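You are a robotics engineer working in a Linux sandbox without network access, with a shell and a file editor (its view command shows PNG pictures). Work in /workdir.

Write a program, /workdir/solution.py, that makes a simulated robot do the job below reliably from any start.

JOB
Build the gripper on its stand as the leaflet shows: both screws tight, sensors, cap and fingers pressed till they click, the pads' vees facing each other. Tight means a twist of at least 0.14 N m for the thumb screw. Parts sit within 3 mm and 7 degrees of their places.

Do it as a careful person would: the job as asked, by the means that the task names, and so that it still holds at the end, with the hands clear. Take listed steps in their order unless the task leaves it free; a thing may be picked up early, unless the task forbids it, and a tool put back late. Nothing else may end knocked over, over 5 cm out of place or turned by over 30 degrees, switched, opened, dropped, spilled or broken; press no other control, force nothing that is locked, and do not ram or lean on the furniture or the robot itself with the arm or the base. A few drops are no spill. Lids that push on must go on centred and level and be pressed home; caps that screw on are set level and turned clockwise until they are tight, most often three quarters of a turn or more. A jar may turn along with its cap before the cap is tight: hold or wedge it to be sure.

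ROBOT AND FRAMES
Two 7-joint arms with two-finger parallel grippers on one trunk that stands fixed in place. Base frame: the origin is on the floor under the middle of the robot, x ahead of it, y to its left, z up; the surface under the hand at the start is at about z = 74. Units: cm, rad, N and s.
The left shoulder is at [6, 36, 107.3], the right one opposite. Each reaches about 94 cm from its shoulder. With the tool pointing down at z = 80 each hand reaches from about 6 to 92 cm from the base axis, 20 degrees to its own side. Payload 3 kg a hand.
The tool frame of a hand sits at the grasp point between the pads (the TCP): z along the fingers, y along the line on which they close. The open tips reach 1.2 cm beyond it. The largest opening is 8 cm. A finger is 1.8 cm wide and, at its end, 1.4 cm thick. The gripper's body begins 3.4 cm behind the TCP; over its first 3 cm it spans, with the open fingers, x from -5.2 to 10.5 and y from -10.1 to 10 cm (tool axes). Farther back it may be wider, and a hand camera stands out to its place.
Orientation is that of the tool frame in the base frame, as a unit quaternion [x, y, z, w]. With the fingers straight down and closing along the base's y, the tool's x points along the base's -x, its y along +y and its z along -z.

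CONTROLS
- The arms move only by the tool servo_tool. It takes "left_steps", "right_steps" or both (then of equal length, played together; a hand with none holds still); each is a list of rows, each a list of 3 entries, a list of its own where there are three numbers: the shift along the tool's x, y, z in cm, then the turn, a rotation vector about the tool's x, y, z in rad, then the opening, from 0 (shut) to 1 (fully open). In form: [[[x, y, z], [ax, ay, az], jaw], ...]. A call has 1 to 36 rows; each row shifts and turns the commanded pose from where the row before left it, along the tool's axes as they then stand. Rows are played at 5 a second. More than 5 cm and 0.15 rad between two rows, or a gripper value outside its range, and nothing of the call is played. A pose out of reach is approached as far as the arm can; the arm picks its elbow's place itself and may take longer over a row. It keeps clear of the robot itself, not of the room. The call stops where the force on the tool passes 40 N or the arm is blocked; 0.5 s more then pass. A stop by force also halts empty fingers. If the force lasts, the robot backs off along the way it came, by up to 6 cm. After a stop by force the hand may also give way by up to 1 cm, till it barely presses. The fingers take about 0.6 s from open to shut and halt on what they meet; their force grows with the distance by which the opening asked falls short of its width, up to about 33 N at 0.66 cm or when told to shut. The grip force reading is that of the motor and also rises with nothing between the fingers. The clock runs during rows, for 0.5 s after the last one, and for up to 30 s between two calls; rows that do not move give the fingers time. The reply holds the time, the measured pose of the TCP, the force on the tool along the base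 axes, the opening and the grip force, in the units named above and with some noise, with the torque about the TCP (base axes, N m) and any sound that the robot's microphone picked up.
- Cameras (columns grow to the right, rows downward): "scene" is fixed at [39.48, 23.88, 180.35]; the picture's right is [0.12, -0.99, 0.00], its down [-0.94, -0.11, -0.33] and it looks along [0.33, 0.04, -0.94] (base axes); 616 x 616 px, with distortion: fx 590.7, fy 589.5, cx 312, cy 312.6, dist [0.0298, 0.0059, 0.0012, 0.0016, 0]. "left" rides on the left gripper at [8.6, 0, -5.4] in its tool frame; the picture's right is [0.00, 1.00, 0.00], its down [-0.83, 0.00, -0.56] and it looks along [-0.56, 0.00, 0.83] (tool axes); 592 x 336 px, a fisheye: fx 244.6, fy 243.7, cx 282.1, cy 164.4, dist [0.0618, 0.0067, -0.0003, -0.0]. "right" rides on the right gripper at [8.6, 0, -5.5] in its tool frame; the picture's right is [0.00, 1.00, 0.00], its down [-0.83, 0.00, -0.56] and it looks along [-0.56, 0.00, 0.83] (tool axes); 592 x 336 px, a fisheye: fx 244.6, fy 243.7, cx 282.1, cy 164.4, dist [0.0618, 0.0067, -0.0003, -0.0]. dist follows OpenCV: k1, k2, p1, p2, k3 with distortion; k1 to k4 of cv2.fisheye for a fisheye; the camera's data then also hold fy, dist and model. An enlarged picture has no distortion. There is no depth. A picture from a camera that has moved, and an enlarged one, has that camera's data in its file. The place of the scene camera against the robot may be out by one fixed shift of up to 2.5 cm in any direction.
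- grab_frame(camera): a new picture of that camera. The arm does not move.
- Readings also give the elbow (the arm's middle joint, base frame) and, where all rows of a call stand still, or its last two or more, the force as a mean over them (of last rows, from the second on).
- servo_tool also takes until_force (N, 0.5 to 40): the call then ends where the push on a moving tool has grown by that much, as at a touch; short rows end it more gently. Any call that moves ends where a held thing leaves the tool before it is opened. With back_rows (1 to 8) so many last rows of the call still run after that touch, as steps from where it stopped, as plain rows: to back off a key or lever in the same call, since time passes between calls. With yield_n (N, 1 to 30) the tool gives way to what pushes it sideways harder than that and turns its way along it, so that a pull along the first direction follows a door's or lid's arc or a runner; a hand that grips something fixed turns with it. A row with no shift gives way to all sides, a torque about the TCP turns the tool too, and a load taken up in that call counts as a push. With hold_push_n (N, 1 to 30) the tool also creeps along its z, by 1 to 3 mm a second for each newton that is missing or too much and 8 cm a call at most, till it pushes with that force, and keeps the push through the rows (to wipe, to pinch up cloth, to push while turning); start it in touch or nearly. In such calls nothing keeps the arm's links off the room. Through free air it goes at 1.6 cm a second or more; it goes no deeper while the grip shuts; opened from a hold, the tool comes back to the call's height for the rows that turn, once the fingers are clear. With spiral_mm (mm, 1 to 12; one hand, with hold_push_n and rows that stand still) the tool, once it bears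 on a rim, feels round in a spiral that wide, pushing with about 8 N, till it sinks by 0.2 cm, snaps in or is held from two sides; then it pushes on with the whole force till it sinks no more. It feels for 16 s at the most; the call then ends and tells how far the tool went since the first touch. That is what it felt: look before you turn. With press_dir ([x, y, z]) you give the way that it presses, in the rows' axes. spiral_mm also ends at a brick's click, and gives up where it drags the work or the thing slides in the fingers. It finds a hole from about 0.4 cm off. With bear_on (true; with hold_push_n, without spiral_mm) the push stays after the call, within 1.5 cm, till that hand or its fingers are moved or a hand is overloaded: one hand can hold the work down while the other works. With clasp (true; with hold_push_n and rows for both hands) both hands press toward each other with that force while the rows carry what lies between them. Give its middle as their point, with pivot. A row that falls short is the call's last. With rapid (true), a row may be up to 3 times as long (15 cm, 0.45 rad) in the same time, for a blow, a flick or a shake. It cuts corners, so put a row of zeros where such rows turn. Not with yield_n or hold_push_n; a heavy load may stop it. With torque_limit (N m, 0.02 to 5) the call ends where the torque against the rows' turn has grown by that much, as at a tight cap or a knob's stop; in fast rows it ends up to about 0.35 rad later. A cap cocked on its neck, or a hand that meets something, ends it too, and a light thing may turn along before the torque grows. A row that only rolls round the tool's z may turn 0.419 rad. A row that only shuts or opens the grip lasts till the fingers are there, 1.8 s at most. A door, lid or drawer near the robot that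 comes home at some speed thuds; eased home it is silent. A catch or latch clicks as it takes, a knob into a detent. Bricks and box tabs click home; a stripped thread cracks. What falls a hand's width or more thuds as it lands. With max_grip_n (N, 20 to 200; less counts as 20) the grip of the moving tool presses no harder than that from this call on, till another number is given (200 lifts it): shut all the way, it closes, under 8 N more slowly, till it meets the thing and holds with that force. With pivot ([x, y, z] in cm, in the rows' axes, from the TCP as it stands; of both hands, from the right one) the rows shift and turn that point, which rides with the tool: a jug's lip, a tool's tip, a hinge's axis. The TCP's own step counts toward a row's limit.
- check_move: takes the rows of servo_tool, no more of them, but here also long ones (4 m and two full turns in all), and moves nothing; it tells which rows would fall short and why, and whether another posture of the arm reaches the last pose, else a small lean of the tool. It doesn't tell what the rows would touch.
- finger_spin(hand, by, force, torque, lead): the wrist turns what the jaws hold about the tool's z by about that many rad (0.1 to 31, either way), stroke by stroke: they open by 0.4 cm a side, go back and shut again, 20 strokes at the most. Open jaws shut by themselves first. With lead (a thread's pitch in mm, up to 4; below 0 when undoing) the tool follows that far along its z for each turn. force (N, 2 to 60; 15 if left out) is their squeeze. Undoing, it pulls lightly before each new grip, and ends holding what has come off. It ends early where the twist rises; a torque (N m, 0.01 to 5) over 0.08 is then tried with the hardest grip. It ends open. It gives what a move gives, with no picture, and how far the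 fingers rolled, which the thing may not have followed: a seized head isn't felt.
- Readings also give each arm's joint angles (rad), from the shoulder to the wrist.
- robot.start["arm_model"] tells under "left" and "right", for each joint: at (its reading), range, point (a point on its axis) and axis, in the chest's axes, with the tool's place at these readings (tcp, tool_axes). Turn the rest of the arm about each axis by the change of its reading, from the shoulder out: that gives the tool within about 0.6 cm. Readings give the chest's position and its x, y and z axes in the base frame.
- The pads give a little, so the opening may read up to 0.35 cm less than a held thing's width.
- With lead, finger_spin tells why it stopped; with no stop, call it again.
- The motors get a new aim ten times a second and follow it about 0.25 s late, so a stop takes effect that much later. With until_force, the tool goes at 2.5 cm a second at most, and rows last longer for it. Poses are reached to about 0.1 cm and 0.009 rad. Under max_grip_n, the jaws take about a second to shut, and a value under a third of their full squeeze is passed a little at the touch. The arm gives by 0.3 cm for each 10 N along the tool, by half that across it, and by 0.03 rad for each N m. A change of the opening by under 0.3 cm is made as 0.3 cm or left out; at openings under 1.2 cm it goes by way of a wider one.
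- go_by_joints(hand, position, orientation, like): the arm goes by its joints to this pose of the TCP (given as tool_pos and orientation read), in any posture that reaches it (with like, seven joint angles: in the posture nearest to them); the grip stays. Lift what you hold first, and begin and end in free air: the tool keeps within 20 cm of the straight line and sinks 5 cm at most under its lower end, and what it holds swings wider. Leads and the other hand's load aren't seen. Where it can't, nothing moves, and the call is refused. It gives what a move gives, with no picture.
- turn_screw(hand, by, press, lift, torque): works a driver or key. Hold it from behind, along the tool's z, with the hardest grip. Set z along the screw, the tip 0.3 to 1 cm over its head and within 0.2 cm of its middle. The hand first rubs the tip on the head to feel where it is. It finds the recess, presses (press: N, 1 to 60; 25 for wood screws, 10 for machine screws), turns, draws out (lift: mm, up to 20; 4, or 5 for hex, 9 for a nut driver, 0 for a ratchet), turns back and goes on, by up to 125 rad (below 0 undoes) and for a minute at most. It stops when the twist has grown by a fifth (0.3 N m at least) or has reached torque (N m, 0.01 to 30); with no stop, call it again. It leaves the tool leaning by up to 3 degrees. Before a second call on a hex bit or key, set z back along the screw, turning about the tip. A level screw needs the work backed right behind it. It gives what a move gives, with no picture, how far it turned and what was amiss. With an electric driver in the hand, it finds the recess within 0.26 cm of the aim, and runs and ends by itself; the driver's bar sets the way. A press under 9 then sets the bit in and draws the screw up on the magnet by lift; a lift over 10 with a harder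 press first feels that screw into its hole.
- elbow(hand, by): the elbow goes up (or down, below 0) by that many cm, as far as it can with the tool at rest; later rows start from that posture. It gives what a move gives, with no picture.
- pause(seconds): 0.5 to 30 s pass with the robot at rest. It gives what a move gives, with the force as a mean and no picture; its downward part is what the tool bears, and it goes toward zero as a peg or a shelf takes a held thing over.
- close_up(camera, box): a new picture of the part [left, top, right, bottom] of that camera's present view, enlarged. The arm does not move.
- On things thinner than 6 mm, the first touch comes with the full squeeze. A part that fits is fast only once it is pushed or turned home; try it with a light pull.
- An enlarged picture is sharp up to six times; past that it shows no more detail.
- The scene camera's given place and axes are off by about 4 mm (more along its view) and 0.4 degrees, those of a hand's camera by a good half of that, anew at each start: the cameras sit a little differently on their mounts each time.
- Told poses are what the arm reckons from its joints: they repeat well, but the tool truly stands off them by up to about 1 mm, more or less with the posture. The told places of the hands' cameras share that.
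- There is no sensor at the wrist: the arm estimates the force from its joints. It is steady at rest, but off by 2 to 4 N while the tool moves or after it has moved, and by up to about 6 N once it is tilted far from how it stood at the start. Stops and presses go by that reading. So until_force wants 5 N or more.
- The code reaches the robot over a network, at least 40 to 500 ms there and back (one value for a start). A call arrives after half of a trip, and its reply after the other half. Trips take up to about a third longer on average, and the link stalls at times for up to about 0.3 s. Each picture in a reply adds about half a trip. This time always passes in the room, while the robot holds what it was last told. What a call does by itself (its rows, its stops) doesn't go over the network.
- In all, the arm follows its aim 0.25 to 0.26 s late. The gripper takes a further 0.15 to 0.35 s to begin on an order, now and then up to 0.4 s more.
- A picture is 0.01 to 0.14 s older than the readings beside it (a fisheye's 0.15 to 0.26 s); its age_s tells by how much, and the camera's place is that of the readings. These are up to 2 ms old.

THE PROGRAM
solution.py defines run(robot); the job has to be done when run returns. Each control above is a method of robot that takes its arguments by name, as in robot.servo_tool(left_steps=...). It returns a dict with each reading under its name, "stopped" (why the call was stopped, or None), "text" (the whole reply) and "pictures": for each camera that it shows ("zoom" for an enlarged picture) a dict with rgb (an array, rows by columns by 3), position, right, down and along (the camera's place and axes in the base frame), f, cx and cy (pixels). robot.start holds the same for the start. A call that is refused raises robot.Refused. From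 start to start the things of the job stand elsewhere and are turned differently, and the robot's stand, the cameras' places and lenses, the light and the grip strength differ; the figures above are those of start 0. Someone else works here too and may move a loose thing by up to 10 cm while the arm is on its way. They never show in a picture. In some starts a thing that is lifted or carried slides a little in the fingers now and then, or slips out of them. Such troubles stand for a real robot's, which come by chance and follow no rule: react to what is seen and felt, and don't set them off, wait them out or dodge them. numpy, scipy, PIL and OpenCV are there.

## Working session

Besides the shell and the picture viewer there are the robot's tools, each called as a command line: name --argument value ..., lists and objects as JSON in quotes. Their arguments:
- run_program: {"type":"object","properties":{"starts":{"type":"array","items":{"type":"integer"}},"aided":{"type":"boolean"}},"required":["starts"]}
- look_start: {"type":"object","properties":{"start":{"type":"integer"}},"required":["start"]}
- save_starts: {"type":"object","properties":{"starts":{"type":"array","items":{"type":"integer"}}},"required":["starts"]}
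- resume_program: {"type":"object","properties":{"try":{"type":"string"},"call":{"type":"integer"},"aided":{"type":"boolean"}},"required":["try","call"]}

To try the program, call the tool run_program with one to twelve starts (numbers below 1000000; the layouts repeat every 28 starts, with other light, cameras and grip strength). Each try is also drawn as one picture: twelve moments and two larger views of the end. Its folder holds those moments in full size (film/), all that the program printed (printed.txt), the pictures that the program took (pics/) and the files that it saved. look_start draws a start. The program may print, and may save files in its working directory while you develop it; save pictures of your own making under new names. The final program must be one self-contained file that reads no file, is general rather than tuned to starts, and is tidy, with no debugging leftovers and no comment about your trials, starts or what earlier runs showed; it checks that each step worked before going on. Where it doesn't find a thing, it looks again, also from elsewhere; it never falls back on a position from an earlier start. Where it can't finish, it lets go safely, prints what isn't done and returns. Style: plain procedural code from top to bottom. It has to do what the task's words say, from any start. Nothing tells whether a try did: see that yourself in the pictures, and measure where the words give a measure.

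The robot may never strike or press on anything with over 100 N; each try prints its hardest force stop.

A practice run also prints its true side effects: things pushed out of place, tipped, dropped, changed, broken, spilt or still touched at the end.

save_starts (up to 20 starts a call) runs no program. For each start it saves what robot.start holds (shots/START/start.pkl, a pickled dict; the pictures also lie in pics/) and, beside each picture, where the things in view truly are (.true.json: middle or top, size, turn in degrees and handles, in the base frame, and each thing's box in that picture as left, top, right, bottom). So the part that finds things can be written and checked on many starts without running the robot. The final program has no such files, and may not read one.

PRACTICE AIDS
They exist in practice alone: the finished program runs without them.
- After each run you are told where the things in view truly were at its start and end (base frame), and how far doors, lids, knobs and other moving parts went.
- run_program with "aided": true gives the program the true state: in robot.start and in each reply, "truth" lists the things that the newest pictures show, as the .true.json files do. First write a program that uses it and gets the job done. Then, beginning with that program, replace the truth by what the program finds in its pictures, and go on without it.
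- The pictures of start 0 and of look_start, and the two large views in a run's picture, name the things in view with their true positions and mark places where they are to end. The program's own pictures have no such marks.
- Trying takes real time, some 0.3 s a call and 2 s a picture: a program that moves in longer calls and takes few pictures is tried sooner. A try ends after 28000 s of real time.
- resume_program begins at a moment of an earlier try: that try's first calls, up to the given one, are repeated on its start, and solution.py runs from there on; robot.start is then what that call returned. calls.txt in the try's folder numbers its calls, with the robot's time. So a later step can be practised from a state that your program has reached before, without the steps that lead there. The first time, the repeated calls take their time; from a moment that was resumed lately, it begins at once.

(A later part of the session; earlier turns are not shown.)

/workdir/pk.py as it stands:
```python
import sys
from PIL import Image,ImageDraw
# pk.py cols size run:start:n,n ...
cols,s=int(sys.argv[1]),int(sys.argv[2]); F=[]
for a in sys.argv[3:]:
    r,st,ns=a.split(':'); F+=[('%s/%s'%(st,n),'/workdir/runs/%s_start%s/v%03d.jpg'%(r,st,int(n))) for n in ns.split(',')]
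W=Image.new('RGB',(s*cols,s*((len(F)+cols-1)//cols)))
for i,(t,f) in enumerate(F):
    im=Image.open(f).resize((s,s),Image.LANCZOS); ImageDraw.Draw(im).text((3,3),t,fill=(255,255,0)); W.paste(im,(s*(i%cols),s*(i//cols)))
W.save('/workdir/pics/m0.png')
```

run_program --starts '[127,128,129,130,131,132,133,134,135,136,137,138]'

```text
start 127: the program ran to its end; ended at 1178 s after 396 calls; force stops 2, the hardest at 40 N; side effects: none; picture: runs/035_start127/film.png
truly, at the start (base frame, cm): gripper housing middle [67.6, 37.8, 76.4], turned 179.0 degrees; steel piston middle [81.5, 33.1, 75.8], turned -27.0 degrees; brass bush middle [61.5, 28.9, 74.5], turned -72.0 degrees; red wedge middle [64.2, 23.7, 74.6], turned -116.0 degrees; base jaw middle [82.4, 18.3, 75.6], turned 114.0 degrees; orange vee pad middle [57.5, -0.1, 74.9], turned 21.0 degrees; base jaw middle [79.2, -7.4, 75.6], turned -18.0 degrees; orange vee pad middle [58.0, -11.8, 74.9], turned 115.0 degrees; cover plate middle [63.3, 52.1, 74.2], turned -96.0 degrees; blue finger middle [61.3, 12.6, 74.9], turned -99.0 degrees; blue finger middle [57.0, 21.0, 74.9], turned -63.0 degrees; thumb screw middle [68.2, 11.2, 74.8], turned -96.0 degrees; yellow sensor middle [65.1, -24.3, 74.6], turned 69.0 degrees; thumb screw middle [63.7, 18.7, 74.7], turned -145.0 degrees; yellow sensor middle [79.0, -16.1, 74.6], turned -81.0 degrees; grease cap middle [66.7, -16.0, 77.0], turned -90.0 degrees
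truly, at the end (base frame, cm): gripper housing middle [72.0, 20.0, 79.4], turned 90.0 degrees; steel piston middle [72.0, 20.0, 79.8], turned 142.0 degrees; brass bush middle [72.0, 20.0, 79.9], turned 90.0 degrees; red wedge middle [72.0, 20.0, 81.0], turned 90.0 degrees; base jaw middle [72.0, 17.0, 82.0], turned -90.0 degrees; orange vee pad middle [72.0, 17.3, 87.9], turned -90.0 degrees; base jaw middle [72.0, 22.9, 82.0], turned 90.0 degrees; orange vee pad middle [72.0, 22.6, 87.9], turned 90.0 degrees; cover plate middle [72.0, 20.0, 82.0], turned 90.0 degrees; blue finger middle [72.0, 17.1, 85.4], turned -90.0 degrees; blue finger middle [72.0, 22.8, 85.4], turned -180.0 degrees; thumb screw middle [74.0, 15.8, 83.0], turned 59.0 degrees; yellow sensor middle [74.1, 24.2, 82.2], turned 72.0 degrees; thumb screw middle [70.0, 24.2, 83.0], turned 10.0 degrees; yellow sensor middle [69.9, 15.8, 82.2], turned 177.0 degrees; grease cap middle [72.0, 20.0, 82.7], turned -131.0 degrees
Setback: the cover slipped out of the fingers
Setback: the finger slipped out of the fingers
The gripper is built.

start 128: the program ran to its end; ended at 1143 s after 362 calls; force stops 0; side effects: none; picture: runs/035_start128/film.png
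truly, at the start (base frame, cm): gripper housing middle [74.0, 20.5, 76.4], turned 91.0 degrees; steel piston middle [68.2, 19.1, 75.8], turned -178.0 degrees; brass bush middle [65.9, -2.7, 74.5], turned 40.0 degrees; red wedge middle [58.9, 26.7, 74.6], turned 97.0 degrees; base jaw middle [83.7, 3.4, 75.6], turned 3.0 degrees; orange vee pad middle [64.4, -29.0, 74.9], turned -126.0 degrees; base jaw middle [60.5, -6.1, 75.6], turned 166.0 degrees; orange vee pad middle [80.7, -17.4, 74.9], turned -68.0 degrees; cover plate middle [67.5, 35.0, 74.2], turned -94.0 degrees; blue finger middle [63.4, -19.9, 74.9], turned -82.0 degrees; blue finger middle [82.2, -36.1, 74.9], turned -36.0 degrees; thumb screw middle [60.9, -22.9, 74.7], turned 164.0 degrees; yellow sensor middle [77.7, -9.3, 74.9], turned -26.0 degrees; thumb screw middle [85.0, -14.3, 74.8], turned -92.0 degrees; yellow sensor middle [63.0, -43.0, 74.6], turned -24.0 degrees; grease cap middle [71.7, -36.0, 77.0], turned -90.0 degrees
truly, at the end (base frame, cm): gripper housing middle [77.0, 0.0, 79.4], turned 90.0 degrees; steel piston middle [77.0, 0.0, 79.8], turned 6.0 degrees; brass bush middle [77.0, 0.0, 79.9], turned -141.0 degrees; red wedge middle [77.0, 0.0, 81.0], turned 89.0 degrees; base jaw middle [77.1, 2.9, 82.0], turned 90.0 degrees; orange vee pad middle [77.1, 2.6, 87.9], turned 89.0 degrees; base jaw middle [77.0, -2.9, 82.0], turned -90.0 degrees; orange vee pad middle [77.0, -2.6, 87.9], turned -91.0 degrees; cover plate middle [77.0, 0.0, 82.0], turned 89.0 degrees; blue finger middle [77.0, -2.8, 85.4], turned -90.0 degrees; blue finger middle [77.1, 2.8, 85.4], turned 179.0 degrees; thumb screw middle [79.0, -4.2, 83.0], turned 71.0 degrees; yellow sensor middle [74.9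, -4.2, 82.2], turned -107.0 degrees; thumb screw middle [75.0, 4.2, 83.0], turned 35.0 degrees; yellow sensor middle [79.1, 4.2, 82.2], turned 123.0 degrees; grease cap middle [77.0, 0.0, 82.7], turned 33.0 degrees
The gripper is built.

start 129: the program ran to its end; ended at 1275 s after 414 calls; force stops 0; side effects: none; picture: runs/035_start129/film.png
truly, at the start (base frame, cm): gripper housing middle [82.5, 31.1, 76.4], turned -80.0 degrees; steel piston middle [61.3, 18.3, 75.8], turned -2.0 degrees; brass bush middle [70.0, 21.8, 74.5], turned -31.0 degrees; red wedge middle [67.9, 28.1, 74.6], turned -38.0 degrees; base jaw middle [66.2, 6.3, 75.6], turned 136.0 degrees; orange vee pad middle [64.3, 13.7, 74.9], turned -68.0 degrees; base jaw middle [86.1, -22.9, 75.6], turned 11.0 degrees; orange vee pad middle [83.2, 0.9, 74.9], turned -139.0 degrees; cover plate middle [65.3, 44.5, 74.2], turned -78.0 degrees; blue finger middle [69.5, 15.0, 74.9], turned 96.0 degrees; blue finger middle [77.5, -14.0, 74.9], turned 81.0 degrees; thumb screw middle [81.6, -11.1, 74.7], turned 157.0 degrees; yellow sensor middle [61.7, -6.6, 74.6], turned -178.0 degrees; thumb screw middle [84.8, 8.2, 74.7], turned 117.0 degrees; yellow sensor middle [61.1, -21.1, 74.6], turned -4.0 degrees; grease cap middle [71.7, -21.0, 77.0], turned -90.0 degrees
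truly, at the end (base frame, cm): gripper housing middle [77.0, 15.0, 79.4], turned -90.0 degrees; steel piston middle [77.1, 15.1, 79.8], turned 177.0 degrees; brass bush middle [77.1, 15.0, 79.9], turned 91.0 degrees; red wedge middle [77.1, 15.1, 81.0], turned -90.0 degrees; base jaw middle [77.0, 12.3, 82.0], turned -90.0 degrees; orange vee pad middle [77.0, 12.6, 87.9], turned -89.0 degrees; base jaw middle [77.0, 17.9, 82.0], turned 90.0 degrees; orange vee pad middle [77.0, 17.6, 87.9], turned 90.0 degrees; cover plate middle [77.0, 15.1, 82.0], turned 90.0 degrees; blue finger middle [77.0, 17.9, 85.4], turned 180.0 degrees; blue finger middle [77.0, 12.4, 85.4], turned -179.0 degrees; thumb screw middle [79.1, 10.8, 83.0], turned 84.0 degrees; yellow sensor middle [79.1, 19.2, 82.2], turned 89.0 degrees; thumb screw middle [75.0, 19.2, 83.0], turned 34.0 degrees; yellow sensor middle [75.0, 10.8, 82.2], turned -115.0 degrees; grease cap middle [77.0, 15.0, 82.7], turned 31.0 degrees
Setback: the fingers did not get hold of the screw
Setback: the fingers did not get hold of the screw
Setback: the bush is not where it was
The gripper is built.

start 130: the program ran to its end; ended at 1233 s after 403 calls; force stops 0; side effects: none; picture: runs/035_start130/film.png
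truly, at the start (base frame, cm): gripper housing middle [76.8, 27.3, 76.4], turned -124.0 degrees; steel piston middle [63.0, 2.8, 75.8], turned 45.0 degrees; brass bush middle [59.1, 15.9, 74.5], turned 37.0 degrees; red wedge middle [77.8, 38.2, 74.6], turned -119.0 degrees; base jaw middle [59.9, 23.5, 75.6], turned -36.0 degrees; orange vee pad middle [76.1, -19.2, 74.9], turned -46.0 degrees; base jaw middle [55.9, -8.5, 75.6], turned -46.0 degrees; orange vee pad middle [72.8, -12.6, 74.9], turned 34.0 degrees; cover plate middle [70.5, 43.5, 75.4], turned -90.0 degrees; blue finger middle [66.1, 14.4, 74.9], turned -66.0 degrees; blue finger middle [75.5, -28.9, 74.9], turned 100.0 degrees; thumb screw middle [82.7, -10.3, 74.8], turned -12.0 degrees; yellow sensor middle [73.6, -6.2, 74.6], turned -133.0 degrees; thumb screw middle [57.1, -16.3, 74.8], turned -98.0 degrees; yellow sensor middle [59.7, -22.6, 74.6], turned 42.0 degrees; grease cap middle [66.7, -26.0, 77.0], turned -90.0 degrees
truly, at the end (base frame, cm): gripper housing middle [72.0, 10.0, 79.4], turned 89.0 degrees; steel piston middle [72.0, 9.9, 79.8], turned -147.0 degrees; brass bush middle [72.0, 9.9, 79.9], turned -160.0 degrees; red wedge middle [72.0, 9.8, 81.0], turned 89.0 degrees; base jaw middle [72.1, 12.8, 82.0], turned 88.0 degrees; orange vee pad middle [72.0, 7.3, 87.9], turned -91.0 degrees; base jaw middle [72.0, 7.0, 82.0], turned -91.0 degrees; orange vee pad middle [72.1, 12.6, 87.9], turned 88.0 degrees; cover plate middle [72.0, 9.9, 82.0], turned 89.0 degrees; blue finger middle [72.1, 12.8, 85.4], turned 88.0 degrees; blue finger middle [72.0, 7.1, 85.4], turned -91.0 degrees; thumb screw middle [74.0, 5.7, 83.0], turned 60.0 degrees; yellow sensor middle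 [69.9, 5.8, 82.2], turned -93.0 degrees; thumb screw middle [70.0, 14.2, 83.0], turned -13.0 degrees; yellow sensor middle [74.1, 14.1, 82.2], turned 110.0 degrees; grease cap middle [72.0, 10.0, 82.7], turned 127.0 degrees
Setback: the wedge slipped out of the fingers
Setback: the cap slipped out of the fingers
The gripper is built.

start 131: the program ran to its end; ended at 763 s after 290 calls; force stops 6, the hardest at 43 N; side effects: none; picture: runs/035_start131/film.png
truly, at the start (base frame, cm): gripper housing middle [73.4, 35.7, 76.4], turned -95.0 degrees; steel piston middle [81.2, 46.3, 75.8], turned -128.0 degrees; brass bush middle [66.1, 44.2, 74.5], turned 92.0 degrees; red wedge middle [73.0, 45.7, 74.6], turned 180.0 degrees; base jaw middle [56.2, -15.4, 75.6], turned 14.0 degrees; orange vee pad middle [83.5, 6.1, 74.9], turned -71.0 degrees; base jaw middle [80.9, 21.8, 75.6], turned -92.0 degrees; orange vee pad middle [77.2, -2.8, 74.9], turned -7.0 degrees; cover plate middle [80.5, 57.1, 74.2], turned -88.0 degrees; blue finger middle [74.3, -16.5, 74.9], turned -168.0 degrees; blue finger middle [80.8, 14.9, 74.9], turned -166.0 degrees; thumb screw middle [56.4, 7.5, 74.8], turned -69.0 degrees; yellow sensor middle [74.0, 6.9, 74.6], turned -21.0 degrees; thumb screw middle [54.4, -2.6, 74.7], turned 150.0 degrees; yellow sensor middle [60.7, -0.8, 74.6], turned -38.0 degrees; grease cap middle [66.7, -16.0, 77.0], turned -90.0 degrees
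truly, at the end (base frame, cm): gripper housing middle [72.0, 20.0, 79.4], turned 90.0 degrees; steel piston middle [72.0, 19.9, 79.8], turned -36.0 degrees; brass bush middle [72.0, 19.9, 79.9], turned 22.0 degrees; red wedge middle [71.9, 20.0, 81.0], turned 90.0 degrees; base jaw middle [72.0, 17.1, 82.0], turned -90.0 degrees; orange vee pad middle [83.5, 6.1, 74.9], turned -71.0 degrees; base jaw middle [71.9, 22.9, 82.0], turned 90.0 degrees; orange vee pad middle [77.2, -2.8, 74.9], turned -7.0 degrees; cover plate middle [65.4, 22.8, 74.2], turned 90.0 degrees; blue finger middle [74.3, -16.5, 74.9], turned -168.0 degrees; blue finger middle [74.5, -10.1, 74.9], turned 150.0 degrees; thumb screw middle [56.4, 7.5, 74.8], turned -69.0 degrees; yellow sensor middle [74.0, 6.9, 74.6], turned -21.0 degrees; thumb screw middle [54.4, -2.6, 74.7], turned 150.0 degrees; yellow sensor middle [60.7, -0.8, 74.6], turned -38.0 degrees; grease cap middle [66.7, -16.0, 77.0], turned -90.0 degrees
Setback: the piston slipped out of the fingers
Setback: the piston is not where it was
Setback: the bush is not where it was
Setback: the cover slipped out of the fingers
Setback: the fingers did not get hold of the cover
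Setback: the fingers did not get hold of the cover
Setback: the cover slipped out of the fingers
Setback: the fingers did not get hold of the cover
Setback: the cover slipped out of the fingers
Setback: the fingers did not get hold of the cover
Setback: the cover slipped out of the fingers
Setback: the cover slipped out of the fingers
Not finished (the cover slipped out of the fingers). Still to be mounted: cover, first screw, second screw, cap, first sensor, second sensor, first finger, second finger, first pad, second pad.

start 132: the program ran to its end; ended at 1294 s after 426 calls; force stops 2, the hardest at 40 N; side effects: none; picture: runs/035_start132/film.png
truly, at the start (base frame, cm): gripper housing middle [69.4, 32.1, 76.4], turned -91.0 degrees; steel piston middle [62.4, 34.6, 75.8], turned 16.0 degrees; brass bush middle [73.1, 3.4, 74.5], turned 95.0 degrees; red wedge middle [75.8, 44.8, 74.6], turned 57.0 degrees; base jaw middle [62.7, 18.3, 75.6], turned 71.0 degrees; orange vee pad middle [56.2, 11.1, 74.9], turned -140.0 degrees; base jaw middle [54.6, 19.3, 75.6], turned 138.0 degrees; orange vee pad middle [82.0, 10.8, 74.9], turned -114.0 degrees; cover plate middle [79.8, 34.9, 74.2], turned -71.0 degrees; blue finger middle [62.2, 23.2, 74.9], turned -6.0 degrees; blue finger middle [79.7, 18.3, 74.9], turned -137.0 degrees; thumb screw middle [72.1, -9.7, 74.7], turned 149.0 degrees; yellow sensor middle [73.2, -4.3, 74.6], turned -124.0 degrees; thumb screw middle [70.7, -22.8, 74.7], turned 121.0 degrees; yellow sensor middle [82.0, -8.8, 74.6], turned -158.0 degrees; grease cap middle [66.7, -21.0, 77.0], turned -90.0 degrees
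truly, at the end (base frame, cm): gripper housing middle [72.0, 15.0, 79.4], turned 90.0 degrees; steel piston middle [72.0, 15.0, 79.8], turned -168.0 degrees; brass bush middle [72.0, 15.0, 79.9], turned 69.0 degrees; red wedge middle [72.0, 15.1, 81.0], turned 90.0 degrees; base jaw middle [72.1, 12.1, 82.0], turned -90.0 degrees; orange vee pad middle [72.1, 12.4, 87.9], turned -90.0 degrees; base jaw middle [72.0, 17.9, 82.0], turned 90.0 degrees; orange vee pad middle [72.1, 17.6, 87.9], turned 90.0 degrees; cover plate middle [72.0, 15.0, 82.0], turned -90.0 degrees; blue finger middle [72.1, 12.2, 85.4], turned 180.0 degrees; blue finger middle [72.0, 17.8, 85.4], turned 90.0 degrees; thumb screw middle [74.0, 10.8, 83.0], turned 67.0 degrees; yellow sensor middle [69.9, 10.8, 82.2], turned -104.0 degrees; thumb screw middle [69.9, 19.2, 83.0], turned 84.0 degrees; yellow sensor middle [74.0, 19.2, 82.2], turned 126.0 degrees; grease cap middle [72.0, 15.0, 82.7], turned 41.0 degrees
Setback: the bush does not go in
Setback: the sensor slipped out of the fingers
The gripper is built.

start 133: the program ran to its end; ended at 1114 s after 372 calls; force stops 0; side effects: none; picture: runs/035_start133/film.png
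truly, at the start (base frame, cm): gripper housing middle [73.3, 24.5, 76.4], turned 83.0 degrees; steel piston middle [56.8, 23.9, 75.8], turned -62.0 degrees; brass bush middle [57.9, 37.2, 74.5], turned -52.0 degrees; red wedge middle [61.6, 28.4, 74.6], turned 86.0 degrees; base jaw middle [61.0, 17.1, 75.6], turned 172.0 degrees; orange vee pad middle [63.2, -3.4, 74.9], turned -156.0 degrees; base jaw middle [74.4, -30.6, 75.6], turned 10.0 degrees; orange vee pad middle [73.6, -20.3, 74.9], turned 120.0 degrees; cover plate middle [83.6, 39.8, 74.2], turned -60.0 degrees; blue finger middle [73.9, 14.7, 74.9], turned -76.0 degrees; blue finger middle [64.3, 10.6, 74.9], turned 72.0 degrees; thumb screw middle [78.8, -25.8, 74.7], turned -19.0 degrees; yellow sensor middle [81.4, -4.5, 74.6], turned -37.0 degrees; thumb screw middle [68.5, -37.3, 74.7], turned -128.0 degrees; yellow sensor middle [87.8, -21.2, 74.6], turned -75.0 degrees; grease cap middle [66.7, -31.0, 77.0], turned -90.0 degrees
truly, at the end (base frame, cm): gripper housing middle [72.0, 5.0, 79.4], turned -91.0 degrees; steel piston middle [72.0, 4.9, 79.8], turned -88.0 degrees; brass bush middle [72.0, 5.0, 79.9], turned 113.0 degrees; red wedge middle [72.0, 4.9, 81.0], turned -91.0 degrees; base jaw middle [72.0, 1.9, 82.0], turned -91.0 degrees; orange vee pad middle [72.1, 7.4, 87.9], turned 89.0 degrees; base jaw middle [72.1, 7.8, 82.0], turned 89.0 degrees; orange vee pad middle [72.0, 2.2, 87.9], turned -90.0 degrees; cover plate middle [72.1, 5.0, 82.0], turned -91.0 degrees; blue finger middle [72.0, 2.0, 85.4], turned -91.0 degrees; blue finger middle [72.1, 7.7, 85.4], turned 89.0 degrees; thumb screw middle [70.0, 9.2, 83.0], turned 72.0 degrees; yellow sensor middle [74.1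, 9.2, 82.2], turned 100.0 degrees; thumb screw middle [74.0, 0.8, 83.0], turned 65.0 degrees; yellow sensor middle [69.9, 0.8, 82.2], turned 177.0 degrees; grease cap middle [72.0, 5.0, 82.7], turned -102.0 degrees
Setback: the finger is not where it was
The gripper is built.

start 134: the program ran to its end; ended at 1073 s after 346 calls; force stops 3, the hardest at 40 N; side effects: none; picture: runs/035_start134/film.png
truly, at the start (base frame, cm): gripper housing middle [75.0, 10.5, 76.4], turned 102.0 degrees; steel piston middle [60.8, 13.8, 75.8], turned 19.0 degrees; brass bush middle [58.1, -16.2, 74.5], turned -149.0 degrees; red wedge middle [64.7, 20.8, 74.6], turned 149.0 degrees; base jaw middle [81.5, -30.5, 75.6], turned 6.0 degrees; orange vee pad middle [74.5, -28.1, 74.9], turned -103.0 degrees; base jaw middle [57.8, -0.4, 75.6], turned -23.0 degrees; orange vee pad middle [59.4, -36.3, 74.9], turned -165.0 degrees; cover plate middle [60.1, 31.4, 74.2], turned -62.0 degrees; blue finger middle [80.0, -10.2, 74.9], turned -113.0 degrees; blue finger middle [81.1, -20.8, 74.9], turned 124.0 degrees; thumb screw middle [73.0, -42.8, 74.8], turned -56.0 degrees; yellow sensor middle [63.5, -0.5, 74.6], turned -139.0 degrees; thumb screw middle [53.0, 1.4, 74.8], turned -141.0 degrees; yellow sensor middle [70.9, -36.1, 74.6], turned 40.0 degrees; grease cap middle [66.7, -41.0, 77.0], turned -90.0 degrees
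truly, at the end (base frame, cm): gripper housing middle [72.0, -5.0, 79.4], turned 89.0 degrees; steel piston middle [72.0, -5.0, 79.8], turned -171.0 degrees; brass bush middle [72.1, -5.0, 79.9], turned 17.0 degrees; red wedge middle [72.0, -5.1, 81.0], turned 89.0 degrees; base jaw middle [72.0, -7.9, 82.0], turned -90.0 degrees; orange vee pad middle [74.5, -28.1, 74.9], turned -103.0 degrees; base jaw middle [72.1, -2.2, 82.0], turned 89.0 degrees; orange vee pad middle [59.4, -36.3, 74.9], turned -165.0 degrees; cover plate middle [72.1, -5.0, 82.0], turned -91.0 degrees; blue finger middle [79.5, 37.5, 74.9], turned 3.0 degrees; blue finger middle [81.1, -20.8, 74.9], turned 124.0 degrees; thumb screw middle [70.0, -0.8, 83.0], turned 15.0 degrees; yellow sensor middle [71.3, 28.6, 74.6], turned 91.0 degrees; thumb screw middle [74.0, -9.2, 83.0], turned 74.0 degrees; yellow sensor middle [69.9, -9.2, 82.2], turned -130.0 degrees; grease cap middle [72.0, -5.0, 82.7], turned -120.0 degrees
Setback: the cover slipped out of the fingers
Setback: the sensor slipped out of the fingers
Setback: the fingers did not get hold of the sensor
Setback: the fingers did not get hold of the sensor
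Setback: the fingers did not get hold of the sensor
Setback: the fingers did not get hold of the sensor
Setback: the fingers did not get hold of the sensor
Not finished (the fingers did not get hold of the sensor). Still to be mounted: second sensor, first finger, second finger, first pad, second pad.
Setback: the left hand met something

start 135: the program ran to its end; ended at 1232 s after 417 calls; force stops 0; side effects: none; picture: runs/035_start135/film.png
truly, at the start (base frame, cm): gripper housing middle [59.9, 44.3, 76.4], turned -32.0 degrees; steel piston middle [64.7, 20.5, 75.8], turned -26.0 degrees; brass bush middle [75.7, 39.6, 74.5], turned -156.0 degrees; red wedge middle [67.5, 30.6, 74.6], turned 161.0 degrees; base jaw middle [57.9, -0.4, 75.6], turned -9.0 degrees; orange vee pad middle [60.3, 17.6, 74.9], turned 119.0 degrees; base jaw middle [59.5, 23.6, 75.6], turned 99.0 degrees; orange vee pad middle [56.1, -21.5, 74.9], turned 163.0 degrees; cover plate middle [76.0, 52.7, 74.2], turned -80.0 degrees; blue finger middle [79.0, 13.8, 74.9], turned -125.0 degrees; blue finger middle [59.6, -8.9, 74.9], turned -28.0 degrees; thumb screw middle [78.0, -10.0, 74.7], turned -141.0 degrees; yellow sensor middle [86.7, -9.7, 74.6], turned 127.0 degrees; thumb screw middle [81.5, 3.6, 74.7], turned 167.0 degrees; yellow sensor middle [73.5, -0.7, 74.6], turned 25.0 degrees; grease cap middle [66.7, -21.0, 77.0], turned -90.0 degrees
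truly, at the end (base frame, cm): gripper housing middle [72.0, 15.0, 79.4], turned -90.0 degrees; steel piston middle [72.0, 15.0, 79.8], turned 137.0 degrees; brass bush middle [72.0, 15.0, 79.9], turned 26.0 degrees; red wedge middle [72.0, 15.0, 81.0], turned 90.0 degrees; base jaw middle [72.0, 12.2, 82.0], turned -90.0 degrees; orange vee pad middle [72.1, 17.7, 87.9], turned 91.0 degrees; base jaw middle [72.0, 17.9, 82.0], turned 90.0 degrees; orange vee pad middle [72.1, 12.4, 87.9], turned -90.0 degrees; cover plate middle [72.0, 15.1, 82.0], turned 90.0 degrees; blue finger middle [72.0, 17.9, 85.4], turned 90.0 degrees; blue finger middle [72.0, 12.3, 85.4], turned -180.0 degrees; thumb screw middle [74.0, 10.8, 83.0], turned 145.0 degrees; yellow sensor middle [74.0, 19.2, 82.2], turned 59.0 degrees; thumb screw middle [69.9, 19.2, 83.0], turned 87.0 degrees; yellow sensor middle [69.9, 10.8, 82.2], turned -89.0 degrees; grease cap middle [72.0, 15.0, 82.7], turned 58.0 degrees
Setback: the finger slipped out of the fingers
Setback: the piston slipped out of the fingers
Setback: the jaw slipped out of the fingers
Setback: the screw slipped out of the fingers
The gripper is built.

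start 136: the program ran to its end; ended at 1191 s after 421 calls; force stops 2, the hardest at 40 N; side effects: none; picture: runs/035_start136/film.png
truly, at the start (base frame, cm): gripper housing middle [66.6, 45.7, 76.4], turned -170.0 degrees; steel piston middle [62.2, 53.5, 75.8], turned -57.0 degrees; brass bush middle [62.4, 34.7, 74.5], turned 115.0 degrees; red wedge middle [82.2, 27.1, 74.6], turned 85.0 degrees; base jaw middle [75.0, -11.0, 75.6], turned 91.0 degrees; orange vee pad middle [60.7, 2.3, 74.9], turned 61.0 degrees; base jaw middle [68.6, -21.9, 75.6], turned 20.0 degrees; orange vee pad middle [63.4, 22.3, 74.9], turned 76.0 degrees; cover plate middle [69.6, 56.6, 75.4], turned -85.0 degrees; blue finger middle [57.8, 16.5, 74.9], turned -5.0 degrees; blue finger middle [80.1, 34.9, 74.9], turned -176.0 degrees; thumb screw middle [61.8, 29.2, 74.7], turned -141.0 degrees; yellow sensor middle [56.1, 24.5, 74.6], turned 69.0 degrees; thumb screw middle [82.9, 30.4, 74.8], turned 83.0 degrees; yellow sensor middle [56.9, -6.9, 74.6], turned -50.0 degrees; grease cap middle [66.7, -11.0, 77.0], turned -90.0 degrees
truly, at the end (base frame, cm): gripper housing middle [72.0, 25.0, 79.4], turned 89.0 degrees; steel piston middle [72.0, 24.9, 79.8], turned 117.0 degrees; brass bush middle [72.0, 24.9, 79.9], turned -63.0 degrees; red wedge middle [71.9, 24.9, 81.0], turned -90.0 degrees; base jaw middle [72.0, 22.0, 82.0], turned -91.0 degrees; orange vee pad middle [72.0, 22.3, 87.9], turned -91.0 degrees; base jaw middle [72.0, 27.8, 82.0], turned 90.0 degrees; orange vee pad middle [72.0, 27.5, 87.9], turned 90.0 degrees; cover plate middle [72.0, 25.0, 82.0], turned 89.0 degrees; blue finger middle [72.0, 22.1, 85.4],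 turned -91.0 degrees; blue finger middle [72.0, 27.8, 85.4], turned 90.0 degrees; thumb screw middle [70.0, 29.2, 83.0], turned 10.0 degrees; yellow sensor middle [69.9, 20.8, 82.2], turned -179.0 degrees; thumb screw middle [74.0, 20.8, 83.0], turned 120.0 degrees; yellow sensor middle [74.1, 29.2, 82.2], turned 74.0 degrees; grease cap middle [72.0, 25.0, 82.7], turned 14.0 degrees
Setback: the jaw does not go in
The gripper is built.

start 137: the program ran to its end; ended at 1744 s after 681 calls; force stops 1, the hardest at 40 N; side effects: none; picture: runs/035_start137/film.png
truly, at the start (base frame, cm): gripper housing middle [59.8, 5.7, 76.4], turned -96.0 degrees; steel piston middle [67.7, 27.1, 75.8], turned -99.0 degrees; brass bush middle [87.0, 24.0, 74.5], turned -140.0 degrees; red wedge middle [63.3, 38.3, 74.6], turned -121.0 degrees; base jaw middle [80.5, 9.2, 75.6], turned 19.0 degrees; orange vee pad middle [60.6, -10.6, 74.9], turned -1.0 degrees; base jaw middle [81.4, -9.3, 75.6], turned -81.0 degrees; orange vee pad middle [57.4, -31.0, 74.9], turned 117.0 degrees; cover plate middle [76.5, 41.0, 74.2], turned -82.0 degrees; blue finger middle [67.0, 16.8, 74.9], turned 64.0 degrees; blue finger middle [56.6, -15.0, 74.9], turned 12.0 degrees; thumb screw middle [62.6, -23.8, 74.8], turned -4.0 degrees; yellow sensor middle [57.5, -3.6, 74.6], turned -31.0 degrees; thumb screw middle [53.7, -19.3, 74.7], turned 134.0 degrees; yellow sensor middle [75.1, -6.0, 74.6], turned 68.0 degrees; grease cap middle [66.7, -31.0, 77.0], turned -90.0 degrees
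truly, at the end (base frame, cm): gripper housing middle [75.2, 3.6, 79.4], turned -90.0 degrees; steel piston middle [75.2, 3.7, 79.8], turned 77.0 degrees; brass bush middle [75.2, 3.7, 79.9], turned 47.0 degrees; red wedge middle [75.2, 3.8, 81.0], turned 90.0 degrees; base jaw middle [75.1, 1.0, 82.0], turned -90.0 degrees; orange vee pad middle [60.6, -10.6, 74.9], turned -1.0 degrees; base jaw middle [75.3, 6.6, 82.0], turned 89.0 degrees; orange vee pad middle [57.4, -31.0, 74.9], turned 117.0 degrees; cover plate middle [75.2, 3.7, 82.0], turned -92.0 degrees; blue finger middle [67.0, 16.8, 74.9], turned 64.0 degrees; blue finger middle [56.6, -15.0, 74.9], turned 12.0 degrees; thumb screw middle [77.2, -0.6, 83.0], turned 29.0 degrees; yellow sensor middle [57.5, -3.6, 74.6], turned -31.0 degrees; thumb screw middle [71.4, 3.6, 78.9], turned 105.0 degrees; yellow sensor middle [75.1, -6.0, 74.6], turned 68.0 degrees; grease cap middle [66.7, -31.0, 77.0], turned -90.0 degrees
Setback: the bush is not where it was
Setback: the wedge does not go in
Setback: the wedge does not go in
Setback: the wedge does not go in
Setback: the jaw sits too badly in the fingers
Setback: the screw does not get tight
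Setback: the screw is not where it was
Setback: the screw does not go in
Setback: the screw does not go in
Setback: the screw does not go in
Setback: the screw is not in its seat
Setback: the screw is not in its seat
Setback: the screw is not where it was
Setback: the screw is not where it was
Setback: the fingers did not get hold of the screw
Setback: the screw is not where it was
Setback: the screw is not where it was
Not finished (the screw is not where it was). Still to be mounted: first screw, second screw, cap, first sensor, second sensor, first finger, second finger, first pad, second pad.

start 138: the program ran to its end; ended at 1366 s after 424 calls; force stops 1, the hardest at 40 N; side effects: none; picture: runs/035_start138/film.png
truly, at the start (base frame, cm): gripper housing middle [72.9, 35.8, 76.4], turned 11.0 degrees; steel piston middle [64.9, 45.9, 75.8], turned -122.0 degrees; brass bush middle [77.8, 26.0, 74.5], turned 114.0 degrees; red wedge middle [85.8, 28.1, 74.6], turned -78.0 degrees; base jaw middle [88.7, 18.0, 75.6], turned 12.0 degrees; orange vee pad middle [62.4, -20.4, 74.9], turned 118.0 degrees; base jaw middle [64.1, -6.1, 75.6], turned -122.0 degrees; orange vee pad middle [81.9, -17.0, 74.9], turned 74.0 degrees; cover plate middle [85.7, 45.5, 74.2], turned -90.0 degrees; blue finger middle [68.8, 21.5, 74.9], turned -87.0 degrees; blue finger middle [63.4, 4.7, 74.9], turned 48.0 degrees; thumb screw middle [70.3, 10.4, 74.8], turned -118.0 degrees; yellow sensor middle [61.2, 18.9, 74.6], turned 38.0 degrees; thumb screw middle [86.3, -2.9, 74.8], turned 53.0 degrees; yellow sensor middle [71.4, -25.5, 75.0], turned -76.0 degrees; grease cap middle [71.7, -21.0, 77.0], turned -90.0 degrees
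truly, at the end (base frame, cm): gripper housing middle [77.0, 15.0, 79.4], turned -90.0 degrees; steel piston middle [77.0, 15.0, 79.8], turned 48.0 degrees; brass bush middle [77.0, 15.0, 79.9], turned 23.0 degrees; red wedge middle [77.0, 15.0, 81.0], turned 90.0 degrees; base jaw middle [77.0, 17.8, 82.0], turned 90.0 degrees; orange vee pad middle [77.1, 12.3, 87.9], turned -89.0 degrees; base jaw middle [77.1, 12.0, 82.0], turned -90.0 degrees; orange vee pad middle [77.0, 17.6, 87.9], turned 91.0 degrees; cover plate middle [77.0, 15.0, 82.0], turned 91.0 degrees; blue finger middle [77.0, 17.7, 85.4], turned 91.0 degrees; blue finger middle [77.1, 12.1, 85.4], turned -179.0 degrees; thumb screw middle [79.1, 10.8, 83.0], turned 76.0 degrees; yellow sensor middle [75.0, 10.8, 82.2], turned -102.0 degrees; thumb screw middle [75.0, 19.2, 83.0], turned 104.0 degrees; yellow sensor middle [79.1, 19.2, 82.2], turned 90.0 degrees; grease cap middle [77.0, 15.0, 82.7], turned 30.0 degrees
Setback: the cover is not where it was
The gripper is built.
```

```bash
cd /workdir; n=$(grep -n "cover slipped" runs/035_start131/log.txt | head -1 | cut -d: -f1); sed -n "$((n-6)),\$p" runs/035_start131/log.txt | grep -v "refit\|in seat" | cut -c1-170 | head -48
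```

```text
190:30 confirm jaw .67 0 [-0. -.01 0. ] TRUE None
190:31 >> cover left (cover 0 .30 y 0 0)
192:31 look cover (.87 .87) [ .1 .11 -.01] TRUE None
194:32 at part [ .08 -.02 -.12] False
195:32 width 5.58 5.60
197:32 ** servo_tool [] row 35 (left hand): the held thing left the tool; the commanded pose is now the measured one
197:32 !! SETBACK the cover slipped out of the fingers [72.04 20.1 88.73]
203:34 missing []
203:34 >> moving the cover left (cover 20 .42 1) [77.2 40. ]
205:34 look cover (.84 .84) [-0. -.04 -.01] TRUE None
207:35 at part [-.08 .04 -.07] False
208:35 width .00 3.69
208:35 !! SETBACK the fingers did not get hold of the cover [61.65 25.41 75.29]
214:35 gone cover .13
214:37 missing []
214:37 >> moving the cover left (cover 20 .42 0) [77.2 40. ]
216:37 look cover (.53 .53) [ .05 -.09 .02] TRUE None
218:38 at part [-.04 -.04 -.08] True
219:38 ** servo_tool [] row 1 (left hand): the force on the tool passed its limit at 40 N (the readings are from after the stop); the commanded pose is now the mea
219:38 width .00 3.16
219:38 !! SETBACK the fingers did not get hold of the cover [62.14 14.24 75.29]
225:38 gone cover .37
225:40 missing []
225:40 >> moving the cover left (cover .80 .42 1) [77.2 40. ]
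227:40 look cover (.90 .90) [-.02 -.2 .02] TRUE None
229:41 at part [ .01 .05 -.08] False
230:41 ** servo_tool [] row 1 (left hand): the force on the tool passed its limit at 43 N (the readings are from after the stop); the commanded pose is now the mea
230:41 width 3.40 3.69
231:41 !! SETBACK the cover slipped out of the fingers [63.28 26.33 77.35]
237:43 missing []
237:43 >> moving the cover left (cover 1.20 .42 1) [77.2 40. ]
239:43 look cover (.84 .84) [-.03 -.15 -.02] TRUE None
241:44 at part [ .06 -.03 -.02] False
242:44 ** servo_tool [] row 1 (left hand): the force on the tool passed its limit at 40 N (the readings are from after the stop); the commanded pose is now the mea
242:44 width .00 3.16
242:44 !! SETBACK the fingers did not get hold of the cover [62.19 25.69 75.46]
248:46 missing []
248:46 >> moving the cover left (cover .50 .42 1) [77.2 40. ]
250:46 look cover (.65 .65) [ .08 -.18 .04] TRUE None
252:47 at part [ .02 .01 -0. ] False
253:47 ** servo_tool [] row 1 (left hand): the force on the tool passed its limit at 43 N (the readings are from after the stop); the commanded pose is now the mea
253:47 width 1.05 3.69
254:47 !! SETBACK the cover slipped out of the fingers [62.77 13.43 77.28]
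260:49 missing []
260:49 >> moving the cover left (cover 1.20 .42 0) [77.2 40. ]
262:49 look cover (.56 .56) [ .04 -.07 .01] TRUE None
264:50 at part [-.06 .04 -.07] True
265:50 ** servo_tool [] row 1 (left hand): the force on the tool passed its limit at 40 N (the readings are from after the stop); the commanded pose is now the mea
```

```bash
cd /workdir; n=$(grep -n "sensor slipped" runs/035_start134/log.txt | head -1 | cut -d: -f1); sed -n "$((n-6)),\$p" runs/035_start134/log.txt | grep -v "refit\|in seat" | cut -c1-170 | head -44
```

```text
264:45 >> sensor left (sensor 0 3.10 y 0 76)
266:45 look sensor (.82 .82) [-.02 .01 -0. ] TRUE None
268:46 at part [-.03 -0. -.05] True
269:46 width 1.12 1.28
270:46 sighting .11 [.53 0. 2.14]
271:46 ** servo_tool [] row 32 (left hand): the held thing left the tool; the commanded pose is now the measured one
271:46 !! SETBACK the sensor slipped out of the fingers [72.25 3.32 89.97]
290:48 missing []
290:48 >> moving the sensor left (sensor 20 .42 2) [70.2 17.5]
293:48 look sensor (.22 .52) [-.19 .37 0. ] TRUE None
293:49 >> moving the sensor left (sensor 20 .42 2) [71.15 15.85]
295:49 look sensor (.65 .65) [ .11 .19 -.13] TRUE None
295:50 >> moving the sensor left (sensor 20 -.42 2) [70.2 17.5]
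297:50 look sensor (.75 .75) [ .02 .01 -.02] TRUE None
299:51 at part [-.03 .01 -.01] False
300:51 ** servo_tool [] row 1 (left hand): the force on the tool passed its limit at 40 N (the readings are from after the stop); the commanded pose is now the mea
300:51 width 5.27 4.68
300:51 !! SETBACK the fingers did not get hold of the sensor [70.52 28.13 75.32]
306:53 missing []
306:53 >> moving the sensor left (sensor 20 .42 2) [70.2 17.5]
308:53 look sensor (.66 .66) [-.06 .01 -.02] TRUE None
310:54 at part [ 0. .03 -.06] False
311:54 width 5.15 4.38
311:54 !! SETBACK the fingers did not get hold of the sensor [70.45 28.23 75.32]
317:56 missing []
317:56 >> moving the sensor left (sensor 1.20 -.42 2) [70.2 17.5]
319:56 look sensor (.76 .76) [ 0. -0. -.03] TRUE None
321:57 at part [ .05 .06 -.07] False
322:57 width 5.15 4.38
322:57 !! SETBACK the fingers did not get hold of the sensor [70.46 28.28 75.31]
328:59 missing []
328:59 >> moving the sensor left (sensor 1.20 .42 2) [70.2 17.5]
330:59 look sensor (.67 .67) [-.09 0. -.02] TRUE None
332:60 at part [-.03 .06 -.02] False
333:60 width 5.15 4.38
333:60 !! SETBACK the fingers did not get hold of the sensor [70.49 28.21 75.31]
339:62 missing []
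339:62 >> moving the sensor left (sensor .80 .42 2) [70.2 17.5]
341:62 look sensor (.67 .67) [-.05 .01 -0. ] TRUE None
343:63 at part [ .1 -.08 .01] False
344:63 width 5.12 4.38
344:63 !! SETBACK the fingers did not get hold of the sensor [70.46 28.13 75.67]
345:63 ** servo_tool [] row 2 (left hand): the force on the tool passed its limit at 40 N (the readings are from after the stop); the commanded pose is now the mea
```

```bash
cd /workdir; cut -c1-150 runs/035_start137/log.txt | head -75
```

```text
29:1 missing []
29:1 >> moving the jaw left (jaw 0 2.80 y 180 0) [77.17 25. ]
31:1 look jaw (.79 .79) [ .09 -.15 .11] TRUE None
33:2 at part [-0. .03 -.02] False
34:2 width .95 1.00
39:2 >> housing left (housing 0 3.90 y 0 0)
41:2 look housing (.86 .86) [-.1 -.14 -.07] TRUE None
43:3 at part [-.04 .04 -.01] False
44:3 width 5.60 5.60
47:3 in hand [ .04 -.07 -.02] ray 0 -.08 (.56 .56) TRUE None
47:3 refit stand [-0. -.12 -0. ] -.20 .83 98
48:4 entry [-.05 .02 1.25]
49:4 down [ .03 -.03 -.02] [-.5 -.2 -3.3] []
52:4 refit housing [ .06 -.01 -.01] -.02 .88 397
52:4 refit housing [-.01 0. -0. ] -.00 .87 397
52:4 confirm housing .81 0 [-0. 0. -0.] TRUE None
52:5 >> piston left (piston 0 3.10 y 0 0)
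54:5 look piston (.66 .66) [ .1 -.13 -.02] TRUE None
56:6 at part [-.06 .03 .02] False
57:6 width .90 1.00
60:6 in hand [-.02 -.04 -.03] ray 0 -.51 (.33 .33) TRUE None
60:6 refit housing [ 0. .13 -.02] .12 .79 321
61:7 entry [-.1 -.05 4.12]
62:7 down [ .02 -.07 .04] [-1.8 -.2 4.4] []
65:7 refit housing [-.05 -.05 -.03] -.12 .80 359
65:7 refit piston [-0. .02 0. ] .00 .83 41
65:7 confirm piston .74 0 [-0. .02 0. ] TRUE None
65:8 >> moving the bush left (bush 0 .70 y 0 7) [69.6 27.5]
67:8 look bush (.00 -.04) [ 1.07 -.27 .68] TRUE None
67:9 !! SETBACK the bush is not where it was [86.1 24.36 80.31]
71:10 missing []
71:10 >> bush left (bush 0 .70 y 0 0)
73:10 look bush (.91 .91) [ .08 -.07 -.01] TRUE None
75:11 at part [-.01 -.01 -.13] False
76:11 width 2.30 2.36
79:11 in hand [-.01 -.03 .02] ray 0 1.03 (.63 .63) TRUE None
79:11 refit housing [-0. -.03 -0. ] -.05 .82 297
79:11 refit piston [-.02 -0. 0. ] .01 .80 39
80:12 entry [-.01 .02 2.78]
81:12 down [.03 .05 2.16] [ .2 -.3 -.2] ['row 4 (left hand): FORCE']
84:12 in hand [-.2 -0. 0. ] ray 0 -23.78 (-.01 .51) TRUE None
84:12 refit housing [-0. .01 .01] -.02 .84 284
84:12 refit piston [-.17 .03 0. ] -.00 .58 33
86:13 entry [.09 0. 2.8 ]
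87:13 down [.19 .05 .99] [ .6 .1 -.6] ['row 7 (left hand): FORCE']
88:13 spiral [ .23 -.01 .86] [-1. -.2 0. ] ['the left went: [.03, -.04, -.09]', 'row 4 (left hand): the force on the tool passed its limit at 40 N (th
91:13 refit housing [ .06 .11 -.06] .12 .77 331
91:13 refit bush [ .12 -.09 -0. ] -.01 1.04 43
91:13 confirm bush 1.00 0 [ .12 -.09 -0. ] TRUE None
91:14 >> wedge left (wedge 0 1.00 y 0 0)
94:14 look wedge (.94 .94) [ .16 -.03 -.06] TRUE None
96:15 at part [-0. -.04 .03] False
97:15 width 2.38 2.40
100:15 in hand [-.01 -.06 -.03] ray 0 .21 (.59 .59) TRUE None
100:15 refit housing [-.03 .21 .03] -.02 .72 179
100:15 refit piston [ .05 .03 -0. ] .00 .34 25
101:16 entry [-0. -.02 1.86]
102:16 down [.06 0. 1.43] [-2. .2 -.1] ['row 4 (left hand): FORCE']
103:16 spiral [.3 .3 1.23] [-1.7 -.2 1.1] ['the left went: [.25, .31, -.21]', 'row 4 (left hand): SANK']
106:16 in hand [-.01 -.01 .01] ray 0 -.04 (.63 .63) TRUE None
106:16 refit housing [0. .05 .02] -.02 .72 175
106:16 refit piston [ .18 -.01 0. ] .01 .36 22
108:17 entry [-.01 .14 1.83]
109:17 down [.11 .16 1.2 ] [-.2 -.5 .9] ['row 4 (left hand): FORCE']
110:17 spiral [-.15 .17 1.21] [ .9 -.1 -.2] ['the left went: [-.28, .02, .02]', 'row 4 (left hand): SANK']
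113:17 in hand [-.01 .01 .01] ray 0 -.11 (.59 .59) TRUE None
113:17 refit housing [-.04 -.01 0. ] .37 .66 176
113:17 refit piston [ .09 -.05 0. ] .00 .55 18
115:18 entry [-.07 -.19 1.87]
116:18 down [ .02 -.21 1.17] [-.4 -.7 .5] ['row 4 (left hand): FORCE']
117:18 spiral [-.2 -.18 1.18] [ 2.8 -1. -.8] ['the left went: [-.25, .05, .02]', 'row 4 (left hand): SANK']
118:18 !! SETBACK the wedge does not go in [71.78 5.22 84.73]
127:20 missing []
127:20 >> wedge left (wedge 0 1.00 y 0 0)
129:20 look wedge (.95 .95) [-.08 .01 -.06] TRUE None
```

```bash
cd /workdir; cut -c1-150 runs/035_start137/log.txt | sed -n '76,175p' | grep -v "at part\|width\|entry\|missing"
```

```text
135:21 in hand [ .01 -.05 .06] ray 0 .51 (.58 .59) TRUE None
135:21 refit housing [-.03 -.01 -.01] -.40 .66 177
135:21 refit piston [-.02 0. 0. ] -.00 .56 17
137:22 down [ .04 -.02 1.19] [.5 .7 1.8] ['row 4 (left hand): FORCE']
138:22 spiral [-.15 -.01 1.18] [ 2.7 -1.1 -1. ] ['the left went: [-.23, .03, .01]', 'row 4 (left hand): SANK']
141:22 in hand [ 0. -.02 -.02] ray 0 -.02 (.61 .61) TRUE None
141:22 refit housing [-.02 .01 .01] .02 .72 178
141:22 refit piston [ .02 -.02 0. ] .00 .42 22
144:23 down [.04 .16 1.19] [ .3 -.5 -.7] ['row 4 (left hand): FORCE']
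145:23 spiral [.01 .11 1.2 ] [.1 1.4 7.2] ['the left went: [-.05, -.01, .02]']
148:23 in hand [-0. .02 .02] ray 0 -.00 (.61 .61) TRUE None
148:23 refit housing [ .05 -0. .01] .18 .64 177
148:23 refit piston [ .03 -.04 0. ] .00 .65 11
151:24 down [ .01 -.15 1.17] [ .1 -.5 .6] ['row 4 (left hand): FORCE']
152:24 spiral [-.18 -.22 1.17] [ .5 -.2 -.4] ['the left went: [-.24, -.01, .02]', 'row 4 (left hand): SANK']
153:24 !! SETBACK the wedge does not go in [71.78 5.07 84.82]
162:26 >> wedge left (wedge 0 1.00 y 0 0)
164:26 look wedge (.95 .95) [-.07 -.02 -.06] TRUE None
170:27 in hand [ .01 -.07 .1 ] ray 0 .58 (.63 .64) TRUE None
170:27 refit housing [-.06 .16 -.03] -.33 .68 180
170:27 refit piston [-.03 -.01 0. ] -.00 .34 23
172:28 down [.04 .04 1.16] [-1.7 .1 -.4] ['row 4 (left hand): FORCE']
173:28 spiral [-.16 -.14 1.15] [ 2.1 -.9 -.5] ['the left went: [-.22, -.15, .01]', 'row 4 (left hand): SANK']
176:28 in hand [-.02 -.04 0. ] ray 0 2.17 (.55 .57) TRUE None
176:28 refit housing [-.02 -.15 .03] .13 .67 194
176:28 refit piston [-.02 -.07 0. ] -.00 .66 12
179:29 down [.07 .12 1.41] [ .2 -2.1 -.5] ['row 3 (left hand): FORCE']
180:29 spiral [.08 .13 1.1 ] [-1.8 -.4 .4] ['the left went: [.02, .04, -.27]', 'row 4 (left hand): SANK']
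183:29 in hand [-.01 .02 .01] ray 0 .94 (.56 .62) TRUE None
183:29 refit housing [ .11 -.01 0. ] .04 .72 183
183:29 refit piston [ .05 .01 -0. ] -.00 .40 24
186:30 down [ .02 -.14 1.37] [-.1 -1. .2] ['row 3 (left hand): FORCE']
187:30 spiral [-.3 -.67 .83] [ 1.7 -.1 1.2] ['the left went: [-.39, -.51, -.53]', 'row 4 (left hand): SANK']
188:30 !! SETBACK the wedge does not go in [71.8 4.78 84.83]
197:32 >> wedge left (wedge 0 1.00 y 0 0)
199:32 look wedge (.96 .96) [ .06 -.07 -.06] TRUE None
205:33 in hand [-.01 -.07 .04] ray 0 .70 (.55 .55) TRUE None
205:33 refit housing [-.08 .04 -.01] -.03 .66 175
205:33 refit piston [-.01 -.04 0. ] -.00 .52 17
207:34 down [.04 .01 1.4 ] [ .8 -.2 .5] ['row 3 (left hand): FORCE']
208:34 spiral [.05 .02 1.19] [-.9 -.7 .3] ['the left went: [.0, .05, -.21]', 'row 4 (left hand): SANK']
211:34 in hand [-.01 -.01 -.02] ray 0 .02 (.62 .62) TRUE None
211:34 refit housing [ .07 -.03 .02] .00 .69 176
211:34 refit piston [ .02 -.08 0. ] .00 .50 18
214:35 down [.02 .13 1.39] [ .1 -.9 .7] ['row 3 (left hand): FORCE']
215:35 spiral [-.31 -.27 .79] [.6 0. 1.3] ['the left went: [-.34, -.4, -.61]', 'row 4 (left hand): SANK']
218:35 refit housing [-.06 .05 -.02] -.05 .59 311
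218:35 refit wedge [-.11 -.17 0. ] .46 .78 106
218:35 confirm wedge .67 0 [-.11 -.17 0. ] TRUE None
218:36 >> jaw left (jaw 0 2.80 y 180 0)
220:36 look jaw (.76 .76) [ .02 -.02 -.02] TRUE None
226:37 in hand [-.02 -.08 .01] ray 0 -.19 (.46 .46) TRUE None
226:37 refit housing [-.01 .26 .01] -.14 .72 153
228:38 down [-.02 -.03 1.36] [-.2 -1.3 .6] ['row 3 (left hand): FORCE']
229:38 spiral [ .02 -.76 .26] [-.8 -1.1 1.2] ['the left went: [-.01, -.67, -1.09]', 'row 4 (left hand): SANK']
232:38 in hand [ .18 -.02 -.03] ray 0 10.08 (.20 .49) TRUE None
232:38 refit housing [ .01 .08 -0. ] .01 .71 139
235:39 down [.03 .14 1.32] [ 1.4 -1.3 .7] ['row 3 (left hand): FORCE']
236:39 spiral [-.01 -.68 .1 ] [-.4 -1.3 .8] ['the left went: [-.05, -.74, -1.23]', 'row 4 (left hand): SANK']
239:39 in hand [.04 .01 .06] ray 0 2.20 (.51 .51) TRUE None
239:39 refit housing [-.02 .05 .02] -.04 .73 155
242:40 down [-.03 -.51 .28] [-.8 -1.2 .5] ['row 6 (left hand): FORCE']
245:40 refit housing [ .02 -.19 -.02] .09 .63 173
245:40 refit jaw [-0. -.28 .01] -.23 .79 179
245:40 refit jaw [-0. -.3 -0. ] -.23 .79 178
245:40 refit jaw [-.03 .36 -0. ] -1.61 .54 179
245:40 confirm jaw .63 0 [-0. -.27 0. ] TRUE None
245:41 >> moving the jaw right (jaw 0 2.80 x 0 7) [ 77.17 -15. ]
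248:41 look jaw (.80 .80) [-.09 .02 -.08] TRUE None
256:42 >> jaw right (jaw 0 2.80 y 180 0)
258:42 look jaw (.78 .78) [-.11 .13 .01] TRUE None
264:43 in hand [-.04 -.02 -.02] ray 0 -.97 (.48 .48) TRUE None
264:43 refit housing [ .14 -.02 .02] -.37 .57 146
266:44 down [.08 0. 1.49] [-1.6 .4 0. ] ['row 4 (right hand): FORCE']
```

```bash
cd /workdir; python3 pk.py 3 400 035:131:32,33 035:134:47,48,50 035:137:11,12,13,14
```

```text
(no output)
```

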